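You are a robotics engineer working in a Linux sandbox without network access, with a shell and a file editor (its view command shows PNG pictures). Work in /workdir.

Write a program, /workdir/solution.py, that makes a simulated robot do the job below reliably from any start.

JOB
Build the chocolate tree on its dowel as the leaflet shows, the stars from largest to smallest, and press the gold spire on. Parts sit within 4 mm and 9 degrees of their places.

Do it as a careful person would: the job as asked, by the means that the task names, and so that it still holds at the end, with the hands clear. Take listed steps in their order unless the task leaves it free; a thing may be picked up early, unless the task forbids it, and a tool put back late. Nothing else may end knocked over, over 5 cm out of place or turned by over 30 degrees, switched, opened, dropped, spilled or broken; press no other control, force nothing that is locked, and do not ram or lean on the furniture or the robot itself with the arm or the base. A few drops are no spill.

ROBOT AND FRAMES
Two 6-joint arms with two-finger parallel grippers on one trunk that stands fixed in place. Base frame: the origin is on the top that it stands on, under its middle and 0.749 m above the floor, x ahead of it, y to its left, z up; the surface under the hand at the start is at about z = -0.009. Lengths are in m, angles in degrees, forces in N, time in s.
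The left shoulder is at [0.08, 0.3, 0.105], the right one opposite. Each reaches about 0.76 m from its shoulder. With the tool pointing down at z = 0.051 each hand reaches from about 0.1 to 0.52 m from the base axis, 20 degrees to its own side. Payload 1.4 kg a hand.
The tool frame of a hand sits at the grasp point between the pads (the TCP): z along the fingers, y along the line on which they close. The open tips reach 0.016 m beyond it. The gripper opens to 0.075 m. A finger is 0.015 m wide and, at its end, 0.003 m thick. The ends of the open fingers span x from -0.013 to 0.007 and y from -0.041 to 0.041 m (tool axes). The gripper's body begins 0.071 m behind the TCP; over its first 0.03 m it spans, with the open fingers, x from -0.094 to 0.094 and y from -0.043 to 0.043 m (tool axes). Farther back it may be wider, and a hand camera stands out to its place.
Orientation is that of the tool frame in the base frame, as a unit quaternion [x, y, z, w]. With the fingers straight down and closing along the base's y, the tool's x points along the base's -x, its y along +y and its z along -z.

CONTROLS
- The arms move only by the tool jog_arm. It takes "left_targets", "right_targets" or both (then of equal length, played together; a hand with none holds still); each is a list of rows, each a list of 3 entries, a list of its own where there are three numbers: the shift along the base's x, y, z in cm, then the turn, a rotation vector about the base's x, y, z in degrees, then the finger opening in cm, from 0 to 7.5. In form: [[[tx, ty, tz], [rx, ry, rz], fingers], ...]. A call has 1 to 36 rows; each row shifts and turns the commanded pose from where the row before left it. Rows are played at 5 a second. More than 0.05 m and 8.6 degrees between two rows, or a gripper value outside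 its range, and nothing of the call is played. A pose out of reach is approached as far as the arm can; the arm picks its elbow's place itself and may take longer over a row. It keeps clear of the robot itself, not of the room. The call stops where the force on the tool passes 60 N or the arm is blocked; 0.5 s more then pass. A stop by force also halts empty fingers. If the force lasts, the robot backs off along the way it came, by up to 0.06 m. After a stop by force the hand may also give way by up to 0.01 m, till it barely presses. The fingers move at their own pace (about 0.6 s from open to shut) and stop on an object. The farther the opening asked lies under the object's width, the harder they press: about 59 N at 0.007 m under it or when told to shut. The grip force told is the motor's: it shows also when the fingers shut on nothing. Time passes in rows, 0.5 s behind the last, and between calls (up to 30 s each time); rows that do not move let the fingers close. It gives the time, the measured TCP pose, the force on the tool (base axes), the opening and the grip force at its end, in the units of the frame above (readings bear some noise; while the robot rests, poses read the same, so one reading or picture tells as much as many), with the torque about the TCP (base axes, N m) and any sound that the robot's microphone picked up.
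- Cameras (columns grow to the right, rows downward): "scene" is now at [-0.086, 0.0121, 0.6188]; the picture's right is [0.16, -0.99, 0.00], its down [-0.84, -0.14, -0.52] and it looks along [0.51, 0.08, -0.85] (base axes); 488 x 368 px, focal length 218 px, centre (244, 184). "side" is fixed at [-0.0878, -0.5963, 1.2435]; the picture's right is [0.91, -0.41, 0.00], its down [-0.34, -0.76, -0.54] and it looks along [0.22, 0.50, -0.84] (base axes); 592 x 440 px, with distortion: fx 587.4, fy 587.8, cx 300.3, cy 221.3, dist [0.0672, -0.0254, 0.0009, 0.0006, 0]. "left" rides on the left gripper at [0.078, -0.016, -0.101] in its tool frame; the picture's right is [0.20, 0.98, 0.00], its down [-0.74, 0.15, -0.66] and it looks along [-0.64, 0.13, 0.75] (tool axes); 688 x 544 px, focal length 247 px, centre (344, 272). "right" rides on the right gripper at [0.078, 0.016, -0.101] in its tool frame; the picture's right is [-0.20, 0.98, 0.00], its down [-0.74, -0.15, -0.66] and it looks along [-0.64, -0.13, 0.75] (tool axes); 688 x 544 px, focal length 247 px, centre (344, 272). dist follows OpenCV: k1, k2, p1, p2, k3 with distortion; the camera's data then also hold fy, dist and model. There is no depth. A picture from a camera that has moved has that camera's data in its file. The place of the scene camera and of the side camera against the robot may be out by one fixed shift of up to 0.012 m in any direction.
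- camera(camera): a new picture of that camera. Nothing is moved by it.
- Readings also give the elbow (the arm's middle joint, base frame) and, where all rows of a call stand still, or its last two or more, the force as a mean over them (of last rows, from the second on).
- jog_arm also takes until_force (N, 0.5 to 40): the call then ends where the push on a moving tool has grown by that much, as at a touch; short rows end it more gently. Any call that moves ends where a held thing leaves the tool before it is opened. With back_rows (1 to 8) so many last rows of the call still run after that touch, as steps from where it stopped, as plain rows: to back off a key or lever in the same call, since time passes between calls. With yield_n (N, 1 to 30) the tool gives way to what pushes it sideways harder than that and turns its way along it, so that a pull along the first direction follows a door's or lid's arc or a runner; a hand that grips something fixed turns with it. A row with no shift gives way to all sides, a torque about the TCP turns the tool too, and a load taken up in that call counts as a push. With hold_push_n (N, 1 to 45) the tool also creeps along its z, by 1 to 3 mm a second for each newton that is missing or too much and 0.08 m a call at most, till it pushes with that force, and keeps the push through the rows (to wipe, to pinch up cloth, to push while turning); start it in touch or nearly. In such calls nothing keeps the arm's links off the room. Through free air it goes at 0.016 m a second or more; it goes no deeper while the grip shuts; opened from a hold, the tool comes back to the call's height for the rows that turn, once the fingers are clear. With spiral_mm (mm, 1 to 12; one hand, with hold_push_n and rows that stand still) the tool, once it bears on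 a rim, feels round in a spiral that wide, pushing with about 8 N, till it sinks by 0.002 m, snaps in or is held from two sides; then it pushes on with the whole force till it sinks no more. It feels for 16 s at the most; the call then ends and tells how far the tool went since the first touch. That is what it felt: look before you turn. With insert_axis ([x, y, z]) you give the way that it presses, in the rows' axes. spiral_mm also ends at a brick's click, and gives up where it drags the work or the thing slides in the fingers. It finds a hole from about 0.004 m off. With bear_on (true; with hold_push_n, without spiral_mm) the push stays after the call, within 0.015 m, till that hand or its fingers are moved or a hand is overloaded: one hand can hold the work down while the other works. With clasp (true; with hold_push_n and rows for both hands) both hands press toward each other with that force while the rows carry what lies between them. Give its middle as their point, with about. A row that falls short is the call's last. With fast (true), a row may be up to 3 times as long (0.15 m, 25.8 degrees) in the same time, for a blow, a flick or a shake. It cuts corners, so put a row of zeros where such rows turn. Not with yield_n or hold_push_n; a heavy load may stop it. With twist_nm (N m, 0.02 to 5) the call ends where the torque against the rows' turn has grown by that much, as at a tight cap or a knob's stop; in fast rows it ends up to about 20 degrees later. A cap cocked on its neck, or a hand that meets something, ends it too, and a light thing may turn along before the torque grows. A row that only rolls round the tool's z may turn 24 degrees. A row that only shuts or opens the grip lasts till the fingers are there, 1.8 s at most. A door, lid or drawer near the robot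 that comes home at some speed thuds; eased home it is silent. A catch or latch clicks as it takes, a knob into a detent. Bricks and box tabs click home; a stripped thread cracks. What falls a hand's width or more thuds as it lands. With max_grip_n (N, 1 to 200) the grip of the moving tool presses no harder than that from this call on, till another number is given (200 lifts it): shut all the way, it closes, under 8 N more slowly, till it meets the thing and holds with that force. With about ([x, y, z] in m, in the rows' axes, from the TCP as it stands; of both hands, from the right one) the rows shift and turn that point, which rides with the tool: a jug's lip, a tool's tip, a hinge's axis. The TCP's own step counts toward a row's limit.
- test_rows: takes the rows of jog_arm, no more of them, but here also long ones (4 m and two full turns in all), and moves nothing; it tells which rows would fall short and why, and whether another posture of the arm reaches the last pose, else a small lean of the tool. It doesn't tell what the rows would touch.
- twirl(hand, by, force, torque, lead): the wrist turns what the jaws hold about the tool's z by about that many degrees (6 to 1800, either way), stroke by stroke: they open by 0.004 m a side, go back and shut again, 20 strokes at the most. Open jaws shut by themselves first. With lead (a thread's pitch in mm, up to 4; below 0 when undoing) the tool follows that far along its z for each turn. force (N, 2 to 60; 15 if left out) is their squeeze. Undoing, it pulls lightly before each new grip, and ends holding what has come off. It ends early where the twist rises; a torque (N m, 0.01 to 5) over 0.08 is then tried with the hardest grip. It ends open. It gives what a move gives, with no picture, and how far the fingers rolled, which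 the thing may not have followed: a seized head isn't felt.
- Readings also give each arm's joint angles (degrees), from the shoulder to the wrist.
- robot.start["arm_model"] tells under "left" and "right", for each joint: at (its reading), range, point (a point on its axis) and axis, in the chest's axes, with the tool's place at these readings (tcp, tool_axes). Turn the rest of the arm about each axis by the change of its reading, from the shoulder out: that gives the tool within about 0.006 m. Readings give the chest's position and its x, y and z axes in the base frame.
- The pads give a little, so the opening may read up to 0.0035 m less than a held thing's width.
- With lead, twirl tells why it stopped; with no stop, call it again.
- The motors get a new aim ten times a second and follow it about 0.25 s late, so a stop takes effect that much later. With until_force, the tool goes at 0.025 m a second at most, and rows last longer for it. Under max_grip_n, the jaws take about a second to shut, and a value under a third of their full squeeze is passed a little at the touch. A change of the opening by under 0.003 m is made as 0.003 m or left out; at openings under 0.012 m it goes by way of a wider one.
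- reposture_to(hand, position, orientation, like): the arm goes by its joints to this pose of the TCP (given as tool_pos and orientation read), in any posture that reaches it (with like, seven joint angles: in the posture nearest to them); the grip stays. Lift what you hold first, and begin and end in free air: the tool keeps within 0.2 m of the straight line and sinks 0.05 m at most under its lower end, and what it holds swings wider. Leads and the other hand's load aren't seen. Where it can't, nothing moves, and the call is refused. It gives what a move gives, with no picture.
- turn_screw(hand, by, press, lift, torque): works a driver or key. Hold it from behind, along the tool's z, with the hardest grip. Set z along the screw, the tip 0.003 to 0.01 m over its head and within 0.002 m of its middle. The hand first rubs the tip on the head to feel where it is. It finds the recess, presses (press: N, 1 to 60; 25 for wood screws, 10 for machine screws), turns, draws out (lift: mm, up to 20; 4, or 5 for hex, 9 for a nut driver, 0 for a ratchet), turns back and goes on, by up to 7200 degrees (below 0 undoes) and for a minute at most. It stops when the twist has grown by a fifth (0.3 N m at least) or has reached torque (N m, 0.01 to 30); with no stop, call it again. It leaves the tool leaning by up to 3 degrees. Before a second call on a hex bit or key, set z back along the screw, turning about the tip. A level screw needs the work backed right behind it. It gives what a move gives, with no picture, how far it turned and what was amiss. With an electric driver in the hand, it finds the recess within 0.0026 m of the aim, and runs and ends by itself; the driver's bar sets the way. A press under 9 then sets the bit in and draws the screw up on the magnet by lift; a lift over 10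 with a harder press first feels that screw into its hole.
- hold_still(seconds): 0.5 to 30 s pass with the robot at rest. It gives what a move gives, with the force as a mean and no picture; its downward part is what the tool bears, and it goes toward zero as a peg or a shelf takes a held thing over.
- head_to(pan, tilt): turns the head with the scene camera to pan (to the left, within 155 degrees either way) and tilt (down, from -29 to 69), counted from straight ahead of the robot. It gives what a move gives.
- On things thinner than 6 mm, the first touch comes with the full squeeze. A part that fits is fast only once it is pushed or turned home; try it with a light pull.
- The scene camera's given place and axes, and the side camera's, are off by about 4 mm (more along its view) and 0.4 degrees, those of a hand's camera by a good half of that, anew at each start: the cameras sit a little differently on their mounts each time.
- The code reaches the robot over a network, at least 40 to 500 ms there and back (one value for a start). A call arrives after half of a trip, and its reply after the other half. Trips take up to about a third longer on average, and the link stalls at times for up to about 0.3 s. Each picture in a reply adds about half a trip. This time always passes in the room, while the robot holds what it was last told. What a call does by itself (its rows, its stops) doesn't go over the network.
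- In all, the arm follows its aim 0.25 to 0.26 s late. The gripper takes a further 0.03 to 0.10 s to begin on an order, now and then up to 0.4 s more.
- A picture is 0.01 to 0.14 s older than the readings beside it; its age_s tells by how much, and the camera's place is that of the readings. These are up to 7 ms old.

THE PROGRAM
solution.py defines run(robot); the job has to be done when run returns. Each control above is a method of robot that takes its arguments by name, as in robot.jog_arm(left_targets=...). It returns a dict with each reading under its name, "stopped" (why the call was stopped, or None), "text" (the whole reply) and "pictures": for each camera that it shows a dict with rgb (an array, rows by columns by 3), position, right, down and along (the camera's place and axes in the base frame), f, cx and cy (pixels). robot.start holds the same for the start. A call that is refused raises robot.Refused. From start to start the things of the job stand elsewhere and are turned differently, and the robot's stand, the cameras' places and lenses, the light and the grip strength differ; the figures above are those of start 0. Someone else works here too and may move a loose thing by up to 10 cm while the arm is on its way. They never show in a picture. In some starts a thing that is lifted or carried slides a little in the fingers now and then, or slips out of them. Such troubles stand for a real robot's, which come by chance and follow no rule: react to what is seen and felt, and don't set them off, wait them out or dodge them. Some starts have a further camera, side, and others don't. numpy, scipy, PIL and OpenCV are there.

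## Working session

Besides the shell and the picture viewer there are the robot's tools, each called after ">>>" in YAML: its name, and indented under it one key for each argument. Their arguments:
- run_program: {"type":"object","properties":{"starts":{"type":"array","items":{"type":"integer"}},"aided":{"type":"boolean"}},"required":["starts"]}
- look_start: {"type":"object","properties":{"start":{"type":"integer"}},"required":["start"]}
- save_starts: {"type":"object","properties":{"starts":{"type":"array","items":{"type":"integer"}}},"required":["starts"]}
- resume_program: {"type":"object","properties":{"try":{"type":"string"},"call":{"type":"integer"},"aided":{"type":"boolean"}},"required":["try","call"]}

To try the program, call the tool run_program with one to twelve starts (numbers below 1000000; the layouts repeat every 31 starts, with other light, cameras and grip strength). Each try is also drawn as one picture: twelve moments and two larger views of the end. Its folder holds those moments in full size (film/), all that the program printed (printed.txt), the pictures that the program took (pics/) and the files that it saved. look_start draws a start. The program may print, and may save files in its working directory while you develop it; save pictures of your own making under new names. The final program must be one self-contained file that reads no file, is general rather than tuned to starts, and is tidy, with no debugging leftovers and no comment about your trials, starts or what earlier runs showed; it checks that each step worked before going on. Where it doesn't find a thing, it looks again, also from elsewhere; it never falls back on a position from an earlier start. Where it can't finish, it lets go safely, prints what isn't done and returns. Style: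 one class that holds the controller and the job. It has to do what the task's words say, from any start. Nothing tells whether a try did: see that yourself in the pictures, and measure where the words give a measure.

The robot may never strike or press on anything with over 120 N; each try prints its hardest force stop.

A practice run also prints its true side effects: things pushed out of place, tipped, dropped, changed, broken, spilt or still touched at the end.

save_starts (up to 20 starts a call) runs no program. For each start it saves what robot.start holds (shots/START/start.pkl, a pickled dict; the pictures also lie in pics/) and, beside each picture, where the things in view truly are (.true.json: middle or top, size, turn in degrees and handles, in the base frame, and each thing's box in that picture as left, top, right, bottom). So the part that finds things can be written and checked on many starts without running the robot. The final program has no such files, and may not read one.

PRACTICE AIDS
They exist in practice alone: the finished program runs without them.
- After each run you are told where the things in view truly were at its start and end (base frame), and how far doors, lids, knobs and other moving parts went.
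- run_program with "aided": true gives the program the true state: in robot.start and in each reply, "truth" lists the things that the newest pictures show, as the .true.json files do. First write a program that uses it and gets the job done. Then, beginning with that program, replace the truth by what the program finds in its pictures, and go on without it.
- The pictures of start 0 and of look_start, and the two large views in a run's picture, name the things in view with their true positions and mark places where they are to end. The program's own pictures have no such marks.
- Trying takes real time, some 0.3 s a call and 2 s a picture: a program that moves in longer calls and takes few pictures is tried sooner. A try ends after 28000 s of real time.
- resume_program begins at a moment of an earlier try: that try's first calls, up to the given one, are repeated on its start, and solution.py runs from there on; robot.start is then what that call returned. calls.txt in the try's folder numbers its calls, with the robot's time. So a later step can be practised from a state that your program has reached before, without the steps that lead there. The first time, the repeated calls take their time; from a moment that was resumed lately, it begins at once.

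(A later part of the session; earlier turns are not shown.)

```bash
cd /workdir && awk '/PLAN.*star 1/{f=1} f' runs/080_start301/dev.txt | cut -c1-230 | head -90
```

```text
PLAN 117 t150 star 1 right h336 a35 cost 0.1  [ 48.8 -31.8]
  look 120 r confirm fits 3 known 15 | star 1 q0.88 n344 [-24.2  -5.7   1.3] tilt0 yaw-2
  look 125 r confirm fits 4 known 15 | star 1 q0.89 n278 [-24.1  -5.8   1.3] tilt0 yaw-2
  grasp 133 True 68.4 10.3
  tight 146 65.9 17.8 18.943667570698533
  look 151 r <genexpr> fits 3 known 15 | star 1 q0.91 n217 [-23.6  -6.4   1.9] tilt1 yaw-1 | foot MISS [-16.4  -1.9   1.4] tilt0
  look 154 r set_on fits 8 known 15 | star 1 q0.83 n216 [-13.3  -0.    0.3] tilt1 yaw-2 | foot q0.90 n253 [-16.4  -2.    1.5] tilt0 | off [-0.1 -4.1 21.8] true [-3. -6. 23.]
  look 157 r <genexpr> fits 8 known 15 | star 1 q0.83 n218 [-12.9   0.3   1. ] tilt1 yaw-2 | foot q0.90 n253 [-16.4  -2.1   1.5] tilt0
  look 163 r set_on fits 8 known 15 | star 1 q0.77 n214 [-12.8   1.    0.1] tilt1 yaw-2 | foot q0.90 n252 [-16.3  -2.1   1.5] tilt0 | off [-0.5  1.   3.6] true [-4. -2.  5.]
  look 164 l set_on fits 3 known 15 | star 1 q0.66 n229 [-14.7  -0.4   2.1] tilt1 yaw-2 | foot q1.00 n124 [-16.3  -2.1   1.8] tilt0 | off [-2.4 -0.4  4.3] true [-4. -2.  4.]
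  look 171 r set_on fits 8 known 15 | star 1 q0.81 n216 [-14.1  -1.    1.4] tilt0 yaw-1 | foot q0.91 n253 [-16.3  -2.1   1.8] tilt0 | off [-0.7  1.1  3.6] true [-3.  0.  4.]
  look 172 l set_on fits 3 known 15 | star 1 q0.71 n230 [-15.   -1.8   1.5] tilt0 yaw-1 | foot q0.99 n124 [-16.3  -2.1   1.7] tilt0 | off [-1.7  0.3  3.8] true [-3.  0.  4.]
  look 175 r set_on fits 8 known 15 | star 1 q0.81 n217 [-14.9  -1.    1.4] tilt0 yaw-1 | foot q0.91 n255 [-16.3  -2.1   1.7] tilt0 | off [0.4 0.1 3.7] true [-1. -1.  4.]
  look 176 l set_on fits 3 known 15 | star 1 q0.71 n228 [-15.3  -1.3   1.4] tilt0 yaw-1 | foot q0.99 n124 [-16.3  -2.1   1.7] tilt0 | off [-0.  -0.2  3.8] true [-1. -1.  4.]
  look 178 r entered fits 8 known 15 | star 1 q0.80 n216 [-15.5  -1.7   1.6] tilt0 yaw-1 | foot q0.91 n253 [-15.6  -2.    1.7] tilt0 | off [ 1.1  0.3 -7.1] true [ 1.  0. -7.]
  look 179 l entered fits 3 known 15 | star 1 q0.68 n217 [-16.   -2.1   1.6] tilt0 yaw-1 | foot q1.00 n114 [-15.6  -2.    1.6] tilt0 | off [ 0.6 -0.2 -7. ] true [ 1.  0. -7.]
  look 192 r leave_on_dowel fits 7 known 15 | foot q0.83 n225 [-14.7  -1.2   1.6] tilt0 | star 1 q0.78 n236 [-14.7  -0.4   1.3] tilt0 yaw-1
PLAN 200 t237 ring right h75 a50 cost 0.7  [26.8 16.4]
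  look 203 r confirm fits 6 known 15 | ring q0.87 n108 [-12.4   1.5   1.4] tilt0
  look 209 r confirm fits 5 known 15 | ring q0.80 n99 [-12.4   1.5   1.4] tilt0
  grasp 217 True 27.4 6.3
  look 222 r <genexpr> fits 6 known 15 | ring q0.71 n73 [-12.6   2.4   0.7] tilt0 | foot q0.73 n78 [-14.8  -1.5   1.5] tilt0
  look 225 r set_on fits 6 known 15 | ring q0.69 n73 [-14.7  -1.7   0.4] tilt1 | foot q0.96 n161 [-15.   -1.6   1.5] tilt0 | off [-1.2  1.6 23.9] true [-1.  2. 25.]
  look 228 r <genexpr> fits 6 known 15 | ring q0.68 n72 [-14.8  -1.7   0.4] tilt1 | foot q0.96 n163 [-15.1  -1.6   1.6] tilt0
  look 235 r set_on fits 6 known 15 | ring q0.70 n75 [-15.9  -2.    0.5] tilt4 | foot q0.96 n185 [-15.1  -1.6   1.6] tilt0 | off [0.3 0.7 3.9] true [1. 1. 5.]
  look 236 l set_on fits 5 known 15 | ring q0.57 n54 [-15.8  -1.9   0.2] tilt4 | foot q1.00 n142 [-15.3  -1.7   1.2] tilt0 | off [0.5 0.8 4. ] true [1. 1. 5.]
  look 243 r entered fits 6 known 15 | ring q0.75 n76 [-14.9  -1.8   0.6] tilt4 | foot q0.96 n182 [-15.6  -1.9   1.2] tilt0 | off [-0.3  0.  -7.7] true [-1.  0. -7.]
  look 244 l entered fits 4 known 15 | ring MISS [-14.9  -1.8   0.5] tilt4 | foot q1.00 n130 [-15.5  -1.8   1.1] tilt0 | off [-0.4  0.  -7.6] true [-1.  0. -7.]
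  look 258 r leave_on_dowel fits 7 known 15 | foot q0.86 n242 [-16.   -1.5   1.1] tilt0 | ring q0.94 n39 [-16.   -1.4   1. ] tilt0
PLAN 266 t310 star 2 left h341 a35 cost 0.0  [37.4 20.4]
  look 269 l confirm fits 7 known 15 | star 2 q0.89 n312 [-11.   -0.7   0.6] tilt0 yaw-1
  look 274 l confirm fits 7 known 15 | star 2 q0.90 n262 [-11.   -0.7   1.1] tilt0 yaw-1
  grasp 281 True 61.1 5.8
  tight 291 60.3 15.2 18.943667570698533
  look 296 l <genexpr> fits 6 known 15 | star 2 MISS [-5.7 -3.7 23.4] tilt28 yaw-2 | foot q0.87 n308 [-16.1  -1.7   1.3] tilt0
  look 303 l confirm fits 6 known 15 | star 2 q0.87 n289 [-11.5  -0.9   1.1] tilt0 yaw-1
PRINT Trouble: the star 2 drooped in the fingers.
PLAN 309 t350 star 2 left h342 a45 cost 0.2  [37.5 20.4]
  look 312 l confirm fits 7 known 15 | star 2 q0.87 n322 [-11.5  -0.9   0.9] tilt0 yaw-1
  look 316 l confirm fits 5 known 15 | star 2 q0.87 n258 [-11.4  -0.9   1.1] tilt0 yaw-1
  grasp 325 True 60.7 9.1
  tight 335 60.3 16.7 18.943667570698533
  look 340 l <genexpr> fits 6 known 15 | star 2 MISS [-3.4 -2.4 21.6] tilt26 yaw0 | foot q0.91 n281 [-16.7  -1.7   1.6] tilt0
  look 344 l draw_on fits 5 known 15 | star 2 q0.72 n188 [ -0.3 -20.8  45.1] tilt51 yaw4 | foot q0.96 n75 [-16.6  -1.7   1.7] tilt0 | off [ 63.3 -70.5  58.5] true [ 47. -52.  15.]
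  look 347 l set_on fits 4 known 15 | star 2 MISS [-7.2 -8.2 38.3] tilt30 yaw3 | foot q0.78 n172 [-8.7 -7.7  1.7] tilt0 | off [ 3.6 -2.6 30.6] true [ 2. -2. -6.]
  look 350 l <genexpr> fits 4 known 15 | star 2 MISS [-7.3 -8.  38.3] tilt30 yaw3 | foot q0.78 n172 [-8.7 -7.7  1.7] tilt0
  look 351 r <genexpr> fits 4 known 15 | star 2 MISS [-7.2 -7.9 38.3] tilt30 yaw3 | foot q0.74 n143 [-15.9  -1.3   1.7] tilt0
PRINT Trouble: the star 2 didn't go onto the dowel.
  look 356 l draw_on fits 5 known 15 | star 2 q0.76 n189 [  2.7 -23.1  49. ] tilt55 yaw4 | foot q0.73 n81 [-11.   -5.1   1.6] tilt0 | off [ 61.7 -70.4  57.4] true [ 48. -53.  10.]
  glance 360 foot True [-33.6  39.7]
  look 360 l set_on fits 5 known 15 | star 2 q0.75 n192 [  2.6 -16.8  45.2] tilt52 yaw4 | foot MISS [-13.6  -0.4   1.6] tilt0 | off [ 30.8 -37.4  13.6] true [ 15. -21. -30.]
PRINT Trouble: the tree isn't where it was.
  glance 365 foot True [-10.   12.7]
  look 368 l set_on fits 8 known 15 | star 2 q0.73 n191 [ -0.  -16.   43.6] tilt51 yaw5 | foot q0.65 n179 [-14.2  -0.3   1.6] tilt0 | off [-5.3  4.3 15. ] true [-19.  20. -27.]
  look 371 l <genexpr> fits 8 known 15 | star 2 q0.72 n192 [ -0.4 -16.9  43.7] tilt52 yaw4 | foot q0.67 n182 [-14.3  -0.1   1.7] tilt0
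  look 378 l set_on fits 7 known 15 | star 2 MISS [  0.3 -21.7  48.2] tilt57 yaw5 | foot q0.60 n184 [-14.3  -0.1   1.7] tilt0 | off [ 0.6 -0.6  4.5] true [-14.  21. -42.]
  look 379 r set_on fits 5 known 15 | star 2 MISS [  0.1 -21.6  48.2] tilt57 yaw5 | foot q0.79 n125 [-14.6  -0.    1.7] tilt0 | off [ 0.7 -0.6  4.5] true [-14.  21. -42.]
PRINT Trouble: the star 2 didn't go onto the dowel.
  look 384 l draw_on fits 5 known 15 | star 2 q0.72 n184 [  9.6 -27.   52.8] tilt67 yaw6 | foot q0.97 n82 [-14.6  -0.1   1.7] tilt0 | off [ 60.1 -69.4  58.1] true [ 36. -43.   7.]
  look 387 l set_on fits 5 known 15 | star 2 q0.65 n189 [  7.  -20.9  48. ] tilt60 yaw6 | foot MISS [ 20.4 -40.1   1.7] tilt0 | off [ 0.1  0.2 17.3] true [ 14. -19. -29.]
PRINT Trouble: the tree isn't where it was.
  glance 392 foot True [-41.7  49.9]
  glance 396 foot False [0. 0.]
  look 396 l set_on fits 3 known 15 | star 2 MISS [15.7  6.  48.8] tilt58 yaw7 | foot MISS [-19.2  31.9   1.8] tilt0 | off [-4.2 -0.9 20. ] true [-39.  25. -27.]
PRINT Trouble: the tree isn't where it was.
  glance 399 foot True [  5.6 -26.8]
  look 402 l set_on fits 6 known 15 | star 2 MISS [  7.6 -22.2  49.8] tilt61 yaw6 | foot q0.61 n180 [-13.2   2.    1.8] tilt0 | off [-4.3  6.8 17. ] true [-25.  31. -31.]
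  FORGET 405 star 4
  look 405 l <genexpr> fits 6 known 14 | star 2 MISS [  7.6 -22.2  49.8] tilt62 yaw6 | foot q0.61 n180 [-13.2   2.    1.8] tilt0
  look 406 r <genexpr> fits 4 known 14 | star 2 MISS [  7.4 -22.1  49.8] tilt62 yaw6 | foot q0.87 n142 [-13.4   2.2   1.8] tilt0
PRINT Trouble: the star 2 didn't go onto the dowel.
  look 411 l draw_on fits 6 known 15 | star 2 q0.68 n182 [  9.6 -26.8  53.2] tilt67 yaw7 | foot q0.98 n87 [-13.3   2.1   1.8] tilt0 | off [ 56.9 -71.3  56.4] true [ 34. -43.   5.]
  FORGET 414 star 4
  look 414 l set_on fits 3 known 14 | star 2 MISS [  7.9 -22.   54.8] tilt61 yaw8 | foot q0.85 n187 [  2.9 -16.    1.8] tilt0 | off [ 17.9 -25.   23. ] true [ 13. -19. -30.]
PRINT Trouble: the tree isn't where it was.
  glance 418 foot True [-17.8  40.6]
  look 418 l set_on fits 3 known 15 | star 2 MISS [20.7  8.1 54.3] tilt61 yaw7 | foot MISS [-10.9   0.6   1.8] tilt0 | off [ 12.4 -39.5  20.5] true [-19. -47. -32.]
PRINT Trouble: the tree isn't where it was.
  glance 423 foot True [-12.4 205.2]
  look 427 l put_down fits 4 known 15 | star 2 q0.64 n200 [-9.2 -4.6 22.2] tilt21 yaw4 | foot MISS [-12.2  -3.2   1.9] tilt0
  look 434 l confirm fits 5 known 15 | star 2 q0.85 n286 [-14.   -0.4   1.7] tilt0 yaw-2
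PLAN 475 t534 star 2 left h319 a25 cost 53.0 relay [36.1  0.8]
  look 478 l confirm fits 5 known 15 | star 2 q0.91 n323 [-14.2  -0.4   1.6] tilt0 yaw-2
  look 483 l confirm fits 4 known 15 | star 2 q0.90 n265 [-14.2  -0.4   1.6] tilt0 yaw-2
  grasp 491 True 60.7 9.0
  tight 501 60.3 16.9 18.943667570698533
  look 506 l <genexpr> fits 4 known 15 | star 2 MISS [-8.8 -5.2 23.8] tilt27 yaw-1 | foot MISS [-12.   -3.2   1.8] tilt0
  look 509 l put_down fits 4 known 15 | star 2 MISS [ -0.8 -11.6  36.4] tilt46 yaw-1 | foot MISS [-12.   -3.2   1.8] tilt0
  look 521 l confirm fits 6 known 15 | star 2 q0.88 n274 [-12.3   0.9   1.6] tilt0 yaw-2
PLAN 563 t606 star 2 left h319 a25 cost 53.0 relay [29.9  9.1]
```

```bash
cd /workdir && grep -E "draw_on|PLAN.*star|tight|check_load|<genexpr>" runs/078_start227/dev.txt | cut -c1-200 | head -50; cat src/c_move.py
```

```text
  look 69 r <genexpr> fits 3 known 14 | trunk q0.98 n59 | foot MISS
  look 75 r <genexpr> fits 5 known 14 | trunk q0.95 n58 | foot q0.99 n154
PLAN 104 t179 star 1 right h285 a40 cost 0.2  [ 21.4 -61.5]
  tight 125 66.9 9.0 11.025387000000004
  look 130 r <genexpr> fits 0 known 14 | star 1 MISS | foot MISS
PLAN 142 t219 star 1 right h285 a40 cost 0.2  [ 21.6 -62.5]
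  tight 159 65.5 7.9 9.0
  look 164 r <genexpr> fits 0 known 14 | star 1 MISS | foot MISS
  look 168 r draw_on fits 5 known 15 | star 1 MISS | foot q0.86 n62 | off [78.4 62.2 58. ]
  look 176 r draw_on fits 8 known 15 | star 1 q0.73 n223 | foot q0.94 n253 | off [ 4.1 10.6  0.1]
  look 181 r draw_on fits 10 known 15 | star 1 q0.69 n212 | foot q0.93 n251 | off [ -0.1   0.8 -15.2]
  look 223 r <genexpr> fits 8 known 15 | ring q0.82 n55 | foot q0.88 n155
  look 229 r <genexpr> fits 6 known 15 | ring q0.89 n56 | foot q0.94 n146
PLAN 270 t398 star 2 left h236 a50 cost 0.8  [ 11.9 -11.7]
  tight 284 59.6 5.8 9.0
  look 289 l <genexpr> fits 7 known 15 | star 2 MISS | foot q0.93 n234
PLAN 302 t440 star 2 right h114 a35 cost 2.2  [ 11.8 -12. ]
  tight 316 60.7 5.7 9.0
  look 321 r <genexpr> fits 4 known 15 | star 2 MISS | foot q0.86 n71
  look 324 r draw_on fits 5 known 15 | star 2 MISS | foot q0.91 n68 | off [91.4 27.6 53. ]
  look 332 r draw_on fits 10 known 15 | star 2 q0.79 n212 | foot q0.92 n192 | off [8.8 7.1 0.5]
  look 337 r draw_on fits 10 known 15 | star 2 q0.72 n210 | foot q0.88 n190 | off [  1.8   0.7 -10.1]
  look 378 r <genexpr> fits 4 known 15 | ring q0.74 n76 | foot q0.83 n40
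  look 384 r <genexpr> fits 7 known 15 | ring q0.89 n79 | foot q0.87 n151
PLAN 417 t599 star 3 right h64 a40 cost 0.2  [26.2 15.6]
  tight 430 52.7 7.1 9.0
  look 435 r <genexpr> fits 2 known 15 | star 3 q0.92 n167 | foot MISS
  look 441 r <genexpr> fits 10 known 15 | star 3 q0.81 n168 | foot q0.93 n135
  look 493 r <genexpr> fits 3 known 15 | ring q0.84 n80 | foot MISS
  look 499 r <genexpr> fits 9 known 15 | ring q0.81 n82 | foot q0.89 n117
PLAN 530 t746 star 4 right h312 a35 cost 0.1  [ 35.1 -42.2]
  tight 549 45.5 7.1 9.0
  look 554 r <genexpr> fits 2 known 15 | star 4 q0.90 n147 | foot MISS
  look 560 r <genexpr> fits 9 known 15 | star 4 q0.85 n144 | foot q0.93 n132
  look 612 r <genexpr> fits 2 known 15 | ring q0.79 n83 | foot MISS
  look 618 r <genexpr> fits 9 known 15 | ring q0.72 n86 | foot q0.87 n93
PLAN 654 t899 star 5 right h359 a40 cost 0.3  [36.3 -5.1]
  tight 672 38.4 7.7 9.0
  look 677 r <genexpr> fits 11 known 15 | star 5 q0.85 n119 | foot q0.73 n104
  look 683 r <genexpr> fits 9 known 15 | star 5 q0.71 n116 | foot q0.84 n90
  look 737 r <genexpr> fits 1 known 15 | ring q0.83 n82 | foot MISS
  look 743 r <genexpr> fits 6 known 15 | ring q0.87 n84 | foot q0.87 n64
PLAN 817 t1079 star 6 right h360 a-25 cost 5.7 relay [ 10.  -42.7]
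  tight 830 32.9 8.2 9.0
  look 835 r <genexpr> fits 3 known 15 | star 6 q0.92 n99 | foot q0.99 n41
PLAN 853 t1143 star 6 right h379 a35 cost 0.0  [34.1 -5.2]
  tight 867 31.7 7.9 9.0
  look 872 r <genexpr> fits 9 known 15 | star 6 q0.82 n89 | foot q0.76 n77
  look 878 r <genexpr> fits 8 known 15 | star 6 q0.89 n88 | foot q0.95 n71
  look 972 r <genexpr> fits 5 known 15 | spire q0.96 n128 | foot q0.76 n78

    def look(self, arm):
        """Takes and studies a picture of a hand camera."""
        view = self.view_of(self.robot.camera(camera=arm.name)["pictures"][arm.name], arm)
        if len(arm.views) < 3 and arm.gap > 60 * MM and arm.load is None:
            self.calibrate_mount(view)
        arm.views.append(arm.q)
        self.study(view)
        if self.foot.misses:
            self.glance(self.foot)
        if len(self.known()) < len(self.things) and self.calibrated(arm, 1.2 * DEG):
            self.discover(view)
        return view

    def glance(self, thing):
        """Looks for the foot or the leaflet with the head camera; tells whether it is seen."""
        view = self.view_of(self.robot.camera(camera="scene")["pictures"]["scene"], None)
        shown = 1 if thing.holder is None else self.track(view, thing)
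        if id(thing) not in view.fits and (shown > 0.5 or thing.misses):
            self.locate(view, thing)
        self.head = view.pose[:3, 3]
        return id(thing) in view.fits

    def overview(self, thing):
        """Turns the head until the foot or the leaflet is seen."""
        for pan, tilt in ((0, 52), (25, 42), (-25, 50), (10, 62), (45, 50), (0, 58)):
            if self.glance(thing):
                return
            self.note(self.robot.head_to(pan=pan, tilt=tilt))
        raise RuntimeError(f"the {thing.name} can't be found")

    # ------------------------------------------------------------ keeping clear

    def other(self, arm):
        return next(a for a in self.arms.values() if a is not arm)

    def balls(self, arm, q, opening, load=None):
        """Balls round an arm's links, hand and load, for a batch of joint readings."""
        local = gripper(round(opening / MM)).balls
        if load is not None:
            rim = apply(self.held_pose(load), load.shape.edges[::len(load.shape.edges) // 50, :3])
            if not self.well_held(load):
                rim = np.vstack((rim - PADS) @ turn(vec(0, [0, -45, -90], 0) * DEG) + PADS)
            local = np.r_[local, np.c_[rim, np.full(len(rim), 2 * MM)]]
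        links, radii = self.link_balls(arm, q)
        return np.concatenate([links, apply(self.tool(arm, q=q), local[:, :3])], -2), np.r_[radii, local[:, 3]]

    def clearance(self, arm, q, opening, load=None, but=(), table=True, far=0.06):
        """The room round an arm at each of a batch of joint readings, up to far."""
        centres, radii = self.balls(arm, q, opening, load)
        body, body_radii = centres[:, :5], radii[:5]
        centres, radii = centres[:, 6:], radii[6:]
        room = np.full(centres.shape[:2], far)
        if table:
            room = np.minimum(room, centres[..., 2] - radii - self.level())
        fence = ConvexHull(np.array(self.territory)[:, :2]).equations
        room = np.minimum(room, 0.15 - (centres[..., :2] @ fence[:, :2].T + fence[:, 2]).max(-1) - radii)
        solids = [(t.shape.pieces, self.pose(t), 12 * MM * (t is self.leaflet)) for t in self.known()
                  if t is not load and not any(t is b for b in but)]
        for pieces, pose, doubt in solids + [(self.stand, np.eye(4), 6 * MM), (self.plates, np.eye(4), 6 * MM)]:
            local = apply(inverse(pose), centres)
            for piece in pieces:
                near = norm(local - piece.centre) < piece.radius + radii + far
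                depth = (local[near] @ piece.planes[:, :3].T + piece.planes[:, 3]).max(-1)
                depth -= doubt + np.broadcast_to(radii, near.shape)[near]
                if pieces is self.plates:
                    # Their place is known only roughly, and a part may lie right beside them.
                    depth = np.maximum(depth, 4 * MM + depth / 8)
                room[near] = np.minimum(room[near], depth)
        own = norm(centres[:, 10:, None] - body[:, None]) - radii[10:, None] - body_radii
        mate = self.other(arm)
        others, other_radii = self.balls(mate, mate.q, mate.opening)
        bulky = other_radii > 8 * MM
        across = np.sqrt(np.maximum((centres ** 2).sum(-1)[..., None] - 2 * centres @ others[bulky].T
                                    + (others[bulky] ** 2).sum(-1), 0)) - radii[:, None] - other_radii[bulky]
        return np.min([room.min(1), own.min((1, 2)) - 5 * MM, across.min((1, 2)) - 20 * MM], 0)

    def vias(self, arm, ends, wildness, count=200):
        """Random joint readings between two others, raised and drawn in, the nearest to both first."""
        rng = self.rng
        blend = np.clip(rng.uniform(-0.5, 1.5, (count, 1)), 0, 1)
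        tools = self.tool(arm, q=ends[0] + blend * (ends[1] - ends[0]))
        inward = (arm_base(arm.side) - tools[:, :3, 3]) * [1, 1, 0]
        places = tools[:, :3, 3] + inward * rng.uniform(-0.3 * wildness, 0.65, (count, 1))
        places[:, 2] = np.minimum(places[:, 2] + rng.uniform(-0.1, 0.3, count), 0.33 + 0.1 * wildness)
        spin, tip = wildness * rng.normal(size=(2, count, 1)) * 0.5
        vias = self.solve(arm, frame(places, turn(spin * UP) @ tools[:, :3, :3] @ turn(tip * vec(0, 1, 0))))
        vias[:, 0] += wildness * rng.normal(size=count) * 0.3
        vias = vias[(joint_room(vias) > 4 * DEG) & (abs(vias[:, 4] - np.pi / 2) < 65 * DEG)]
        return vias[np.argsort(joint_distance(vias[:, None], ends).sum(1))]

    def route(self, arm, goal):
        """Joint readings to pass through on a clear way to a goal, found by growing a tree from each end."""
        ends = np.array([arm.q, goal])
        spare = self.clearance(arm, ends, arm.opening, arm.load) - 3 * MM

        def clear(q):
            needed = np.minimum((spare + 0.08 * joint_distance(q[:, None], ends)).min(1), margin)
            return self.clearance(arm, q, arm.opening, arm.load, far=margin + 0.03) >= needed

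        def advance(a, b):
            """How far a straight way is clear, and whether that is all of it."""
            way = np.linspace(a, b, int(joint_distance(a, b) / (12 * MM)) + 3)
            blocked = np.flatnonzero(~clear(way))
            return (way[max(blocked[0] - 2, 0)], False) if len(blocked) else (b, True)

        def grow(tree, via):
            """Adds a branch towards a via; a tree holds the whole way to each of its nodes."""
            branch = min(tree, key=lambda way: joint_distance(way[-1], via))
            node, there = advance(branch[-1], via)
            tree.append(branch + [node])
            return there

        trees = [[ends[0]]], [[ends[1]]]
        for wildness, margin in ((0.3, 24 * MM), (0.7, 22 * MM), (1, 17 * MM), (1, 13 * MM), (1.3, 10 * MM)):
            margin += 16 * MM * (len(arm.views) < 4)
            vias = np.r_[ends[1:], self.vias(arm, ends, wildness)]
            for k, via in enumerate(vias[clear(vias)][:50]):
                first, second = trees[::1 if k % 2 == 0 else -1]
                grow(first, via)
                if grow(second, first[-1][-1]):
                    path, stops = trees[0][-1] + trees[1][-1][-2::-1], [0]
                    while stops[-1] < len(path) - 1:
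                        stops.append(next(i for i in range(len(path) - 1, 0, -1)
                                          if i == stops[-1] + 1 or advance(path[stops[-1]], path[i])[1]))
                    return np.array(path)[stops[1:]]
        raise self.snag(arm, goal, "has no clear way")

    def admitted(self, arm, tools):
        """Whether the robot, which keeps well clear of its own body, lets the hand have all of some poses."""
        trials = (self.rows(arm, np.linspace(arm.aim, q, 5)[1:]) for q in self.solve(arm, tools))
        replies = (self.robot.test_rows(**{arm.name + "_targets": rows}) for rows in trials)
        return not any("no clear posture" in reply["text"] for reply in replies)

    @staticmethod
    def snag(arm, q, trouble):
        """Notes a posture that couldn't be had, so that plans shun it; gives the error to raise."""
        arm.snags.append(q)
        return RuntimeError(f"the {arm.name} arm {trouble}")

    # ------------------------------------------------------------ moving

    def rows(self, arm, aims):
        poses = arm_chain(arm.side, np.vstack([arm.aim, aims]))[2]
        shifts = np.diff(poses[:, :3, 3], axis=0) * 100
        turns = turn_vector(poses[1:, :3, :3] @ np.swapaxes(poses[:-1, :3, :3], 1, 2)) / DEG
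        return [[s.tolist(), t.tolist(), min(arm.opening * 100, 7.5)] for s, t in zip(shifts, turns)]

    def note_stop(self, arm):
        """After a stop the robot aims at the pose reached, but keeps the place asked if only the turn fell short."""
        asked, reached = arm_chain(arm.side, np.array([arm.aim, arm.q]))[2]
        if "short by 0.0 m" in self.reply["text"] and not self.reply["stopped"]:
            reached[:3, 3] = asked[:3, 3]
        arm.aim, arm.stopped = arm_joints(arm.side, reached), True

    def drive(self, arm, aims, **options):
        """Plays joint aims as rows; raises if the arm is stopped or loses its load."""
        for chunk in np.array_split(aims, (len(aims) - 1) // 36 + 1):
            reply = self.robot.jog_arm(**{arm.name + "_targets": self.rows(arm, chunk)}, **options)
            self.note(reply)
            trouble = reply["stopped"] or ("out of reach" in reply["text"] and "a pose was out of reach")
            arm.aim = chunk[-1]
            if trouble:
                self.note_stop(arm)
            if arm.load is not None and (arm.gap < arm.held_gap - 8 * MM or "left the tool" in str(trouble)):
                name = arm.load.name
                self.fallen.add(name)
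                self.forget(arm.load)
                arm.load = None
                raise RuntimeError(f"the {name} slipped out of the fingers")
            if trouble:
                raise self.snag(arm, aims[-1], f"was stopped: {trouble}")

    def paced(self, arm, start, goal, stride):
        """Joint aims from a start to a goal, eased in and out, the tool going a stride a row at most."""
        poses = arm_chain(arm.side, np.linspace(start, goal, 21))[2]
        steps = to_step(inverse(poses[:-1]) @ poses[1:])
        count = int(32 * max(norm(steps[:, :3]).max() / stride, norm(steps[:, 3:]).max() / (8 * DEG))) + 1
        return start + np.outer(eased(count), goal - start)

    def travel(self, arm, tool):
        """Takes a tool to a pose by a clear way."""
        goal = self.solve(arm, tool)
        if joint_room(goal) < DEG:
            raise self.snag(arm, goal, "can't reach a pose")
        stops = np.vstack([arm.aim, self.route(arm, goal)])
        legs = []
        for a, b in zip(stops, stops[1:]):
            room = self.clearance(arm, np.linspace(a, b, 12)[2:-2], arm.opening, arm.load).min()
            legs.append(self.paced(arm, a, b, np.clip(1.3 * room, 15 * MM, 32 * MM if arm.load else 45 * MM)))
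        aims = np.vstack([np.vstack([leg, leg[-1]]) for leg in legs])
        trial = self.rows(arm, aims[::-(len(aims) // 36 + 1)][::-1])
        if "fall short" in self.robot.test_rows(**{arm.name + "_targets": trial})["text"]:
            raise self.snag(arm, goal, "can't follow its way")
        self.drive(arm, aims)
        if arm.stopped:
            # At rest in free air, the arm shows the aim that the robot truly has.
            self.drive(arm, [arm.aim] * 5)
            arm.aim, arm.stopped = arm.q, False

    def glide(self, arm, tool, stride=15 * MM, point=np.zeros(3)):
        """Takes a point of the tool straight to its place at a pose nearby, keeping the lead that the aim has."""
        start = self.tool(arm) @ frame(point)
        step = to_step(inverse(start) @ tool @ frame(point))
        count = int(1.6 * max(norm(step[:3]) / stride, norm(step[3:]) / (5 * DEG))) + 1
        way = self.solve(arm, start @ to_pose(np.outer(eased(count), step)) @ frame(-point))
        if joint_room(way).min() < min(0, joint_room(arm.q)):
            raise self.snag(arm, way[-1], "can't reach a pose")
        aims = way + np.clip(arm.aim - arm.q, -1.5 * DEG, 1.5 * DEG)
        self.drive(arm, np.vstack([aims, aims[-1]]))

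    def rise(self, arm, height):
        """Lifts a hand, drawn back first where the robot's body is in the way; gives the pose that it rose from."""
        tool = self.tool(arm)
        for _ in range(5):
            if self.admitted(arm, moved(tool, np.outer([0.6, 1, 0.3], height * UP))):
                break
            tool = moved(tool, 0.5 * MM * UP - 10 * MM * ahead_of(tool))
            self.glide(arm, tool)
        self.glide(arm, moved(tool, height * UP))
        return tool

    def settle(self, arm, tool, tolerance=0.6 * MM, point=np.zeros(3), tries=5):
        """Corrects the aim by the readings until a point of the tool rests where it should, or is held off."""
        target = apply(tool, point[None])[0]
        for _ in range(tries):
            now = self.tool(arm)
            askew = norm(to_step(inverse(now) @ tool)[3:]) > 0.7 * DEG
            held_off = norm(self.reply[arm.name + "_contact_force"]) > 25
            if held_off or norm(apply(now, point[None])[0] - target) < tolerance and not askew:
                return
            axes = (tool if askew else now)[:3, :3]
            change = self.solve(arm, frame(target - axes @ point, axes)) - arm.q
            self.drive(arm, [arm.aim + 0.75 * change * min(1, 2 * DEG / abs(change).max())])

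    def fingers(self, arm, opening, **options):
        arm.opening = min(opening, MAX_GAP)
        self.drive(arm, [arm.aim] * 2, **options)

    def park(self, arm):
        """Folds an arm back over its own side, away from the tree."""
        headings = arm.side * np.array([15, 35, 55, -5]) * DEG
        tools = frame(arm_base(arm.side) * [1, 1, 0] + 0.2 * bearing(headings) + 0.29 * UP,
                      attitude(headings, 45 * DEG))
        room = self.clearance(arm, self.solve(arm, tools), MAX_GAP, far=20 * MM)
        tool = tools[(np.minimum(norm((tools[:, :3, 3] - self.dowel(0))[:, :2]), 0.25) + 3 * room).argmax()]
        if norm(self.tool(arm)[:3, 3] - tool[:3, 3]) > 30 * MM:
            self.travel(arm, tool)

    def park_both(self):
        for arm in self.arms.values():
            self.park(arm)

    # ------------------------------------------------------------ looking round

    def viewpoints(self, arm, targets, distances, tilts=(-10, 40), count=4000):
        """Random clear tool poses whose camera has one of the targets in the open part of its picture."""
        rng, spread = self.rng, np.clip(np.arange(count) / 1000, 1, 1.75)  # later ones serve where room is short
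        targets = targets[rng.integers(len(targets), size=count)]
        headings = heading_of(targets - arm_base(arm.side)) + rng.normal(size=count) * spread * 40 * DEG
        axes = attitude(headings, rng.uniform(*tilts, count) * DEG) @ arm.camera[:3, :3]
        rays = vec(rng.uniform(-0.6, 0.6, count) * spread, rng.uniform(-0.75, -0.25, count), 1)
        rays *= (rng.uniform(*distances, count) / norm(rays))[:, None]
        tools = frame(targets - (axes @ rays[..., None])[..., 0], axes) @ inverse(arm.camera)
        q = self.solve(arm, tools)
        fine = np.flatnonzero((joint_room(q) > 8 * DEG) & (tools[:, 2, 3] > 0.11))[:250]
        fine = fine[self.clearance(arm, q[fine], arm.opening, arm.load) > 50 * MM] if len(fine) else fine
        return tools[fine], q[fine]

    @staticmethod
    def in_sight(arm, tools, points, farthest):
        """For each tool pose and point, whether the hand camera would see it past the gripper."""
        seen = apply(inverse(tools @ arm.camera), points)
        u, v = np.moveaxis(seen[..., :2] / np.maximum(seen[..., 2:], MM), -1, 0)
        return (abs(u) < 1.25) & (abs(v) < 1) & ((v < -0.2) | (abs(u) > 0.8)) & (norm(seen) < farthest)

    def visit(self, arm, tools, scores):
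        """Goes to the best of some poses that can be reached; tells whether there was one."""
        for k in np.argsort(-scores)[:4]:
            try:
                self.travel(arm, tools[k])
                return True
            except RuntimeError:
                if arm.stopped:
                    self.park(arm)
        return False

    def survey_options(self, arm):
        """Views for an arm, rated by the unsearched table and the landmarks they show, and by novelty."""
        chances = self.interest / self.interest.sum()
        marks = np.array([middle(t.name, self.pose(t)) for t in self.known() if t is not self.leaflet])
        targets = np.r_[self.spots[self.rng.choice(len(chances), 30, p=chances)], marks]
        tools, q = self.viewpoints(arm, targets if len(arm.views) > 1 else self.dowel(0.05)[None], (0.2, 0.38))
        eyes = (tools @ arm.camera)[:, None, :3, 3]
        shown = self.in_sight(arm, tools, self.spots, 0.44) & (eyes[..., 2] > 0.58 * norm(eyes - self.spots))
        novelty = np.min([norm((q - past) * [0.5, 0.7, 0.7, 1, 1, 0.7]) for past in arm.views + [arm.q]], 0)
        scores = np.sqrt(self.in_sight(arm, tools, marks, 0.4).sum(1)) * (0.3 + np.minimum(novelty, 1))
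        if len(self.known()) < len(self.things):
            scores = 0.3 * scores + 6 * (shown @ chances) * (scores > 0 if len(arm.views) < 5 else 1)
        if len(arm.views) < 5:
            rim = self.dowel(FOOT_TOP) + self.foot.shape.radius * bearing(np.arange(8) * np.pi / 4)
            centres, radii = self.balls(arm, q, arm.opening)
            scores = scores * [0.3 ** passes_within(rim, self.head, c, radii).any(1).sum() for c in centres]
        return Record(arm=arm, tools=tools, scores=scores, shown=shown)

    def survey(self, options):
        """Takes a view. An arm that isn't calibrated yet goes by the foot, so that must not have been moved."""
        arm = options.arm
        if self.visit(arm, options.tools, options.scores):
            if self.calibrated(arm) or self.glance(self.foot) or len(arm.views) >= 5:
                self.interest[options.shown[options.scores.argmax()]] *= 0.4
                self.look(arm)

    def search(self, wanted, most=14):
        """Looks over the table from ever new places until wanted() gives what it is after."""
        for _ in range(most):
            if wanted():
                break
            options = max(map(self.survey_options, self.arms.values()), key=lambda o: o.scores.max(initial=-1))
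            self.park(self.other(options.arm))
            self.survey(options)
        return wanted()

    def inspect(self, arm, thing, tries=3):
        """Looks at a thing from new places; gives its fit once it is seen."""
        for _ in range(tries):
            if thing.holder is None:
                return None
            target = middle(thing.name, self.pose(thing))[None]
            tools, q = self.viewpoints(arm, target, (0.16, 0.3), (0, 60))
            down = (tools @ arm.camera)[:, :3, 3] - target
            scores = np.minimum(norm(q - arm.q), 0.6) - 2 * norm(down) - 2 * abs(down[:, 2] / norm(down) - 0.6)
            if self.visit(arm, tools, scores) and id(thing) in (view := self.look(arm)).fits:
                return view.fits[id(thing)]
        return None

    def watch(self, arm):
        """Sets the free arm's camera on the dowel's tip from the side; gives that arm if it could."""
        mate, tip = self.other(arm), self.dowel(DOWEL_TOP)
        tools, q = self.viewpoints(mate, tip[None], (0.2, 0.42), (30, 75))
        sight = (tools @ mate.camera)[:, :3, 3] - tip
        ahead = ahead_of(self.tool(arm))
        scores = (norm(np.cross(sight, ahead)[:, 2:]) - 0.5 * abs(sight[:, 2]) + 0.2 * sight @ ahead) / norm(sight)
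        scores -= 2 * norm(sight) + 0.1 * norm(q - mate.q)
        apart = norm((tools[:, :3, 3] - tip)[:, :2]) > 0.14
        return mate if self.visit(mate, tools[apart], scores[apart]) else None
```

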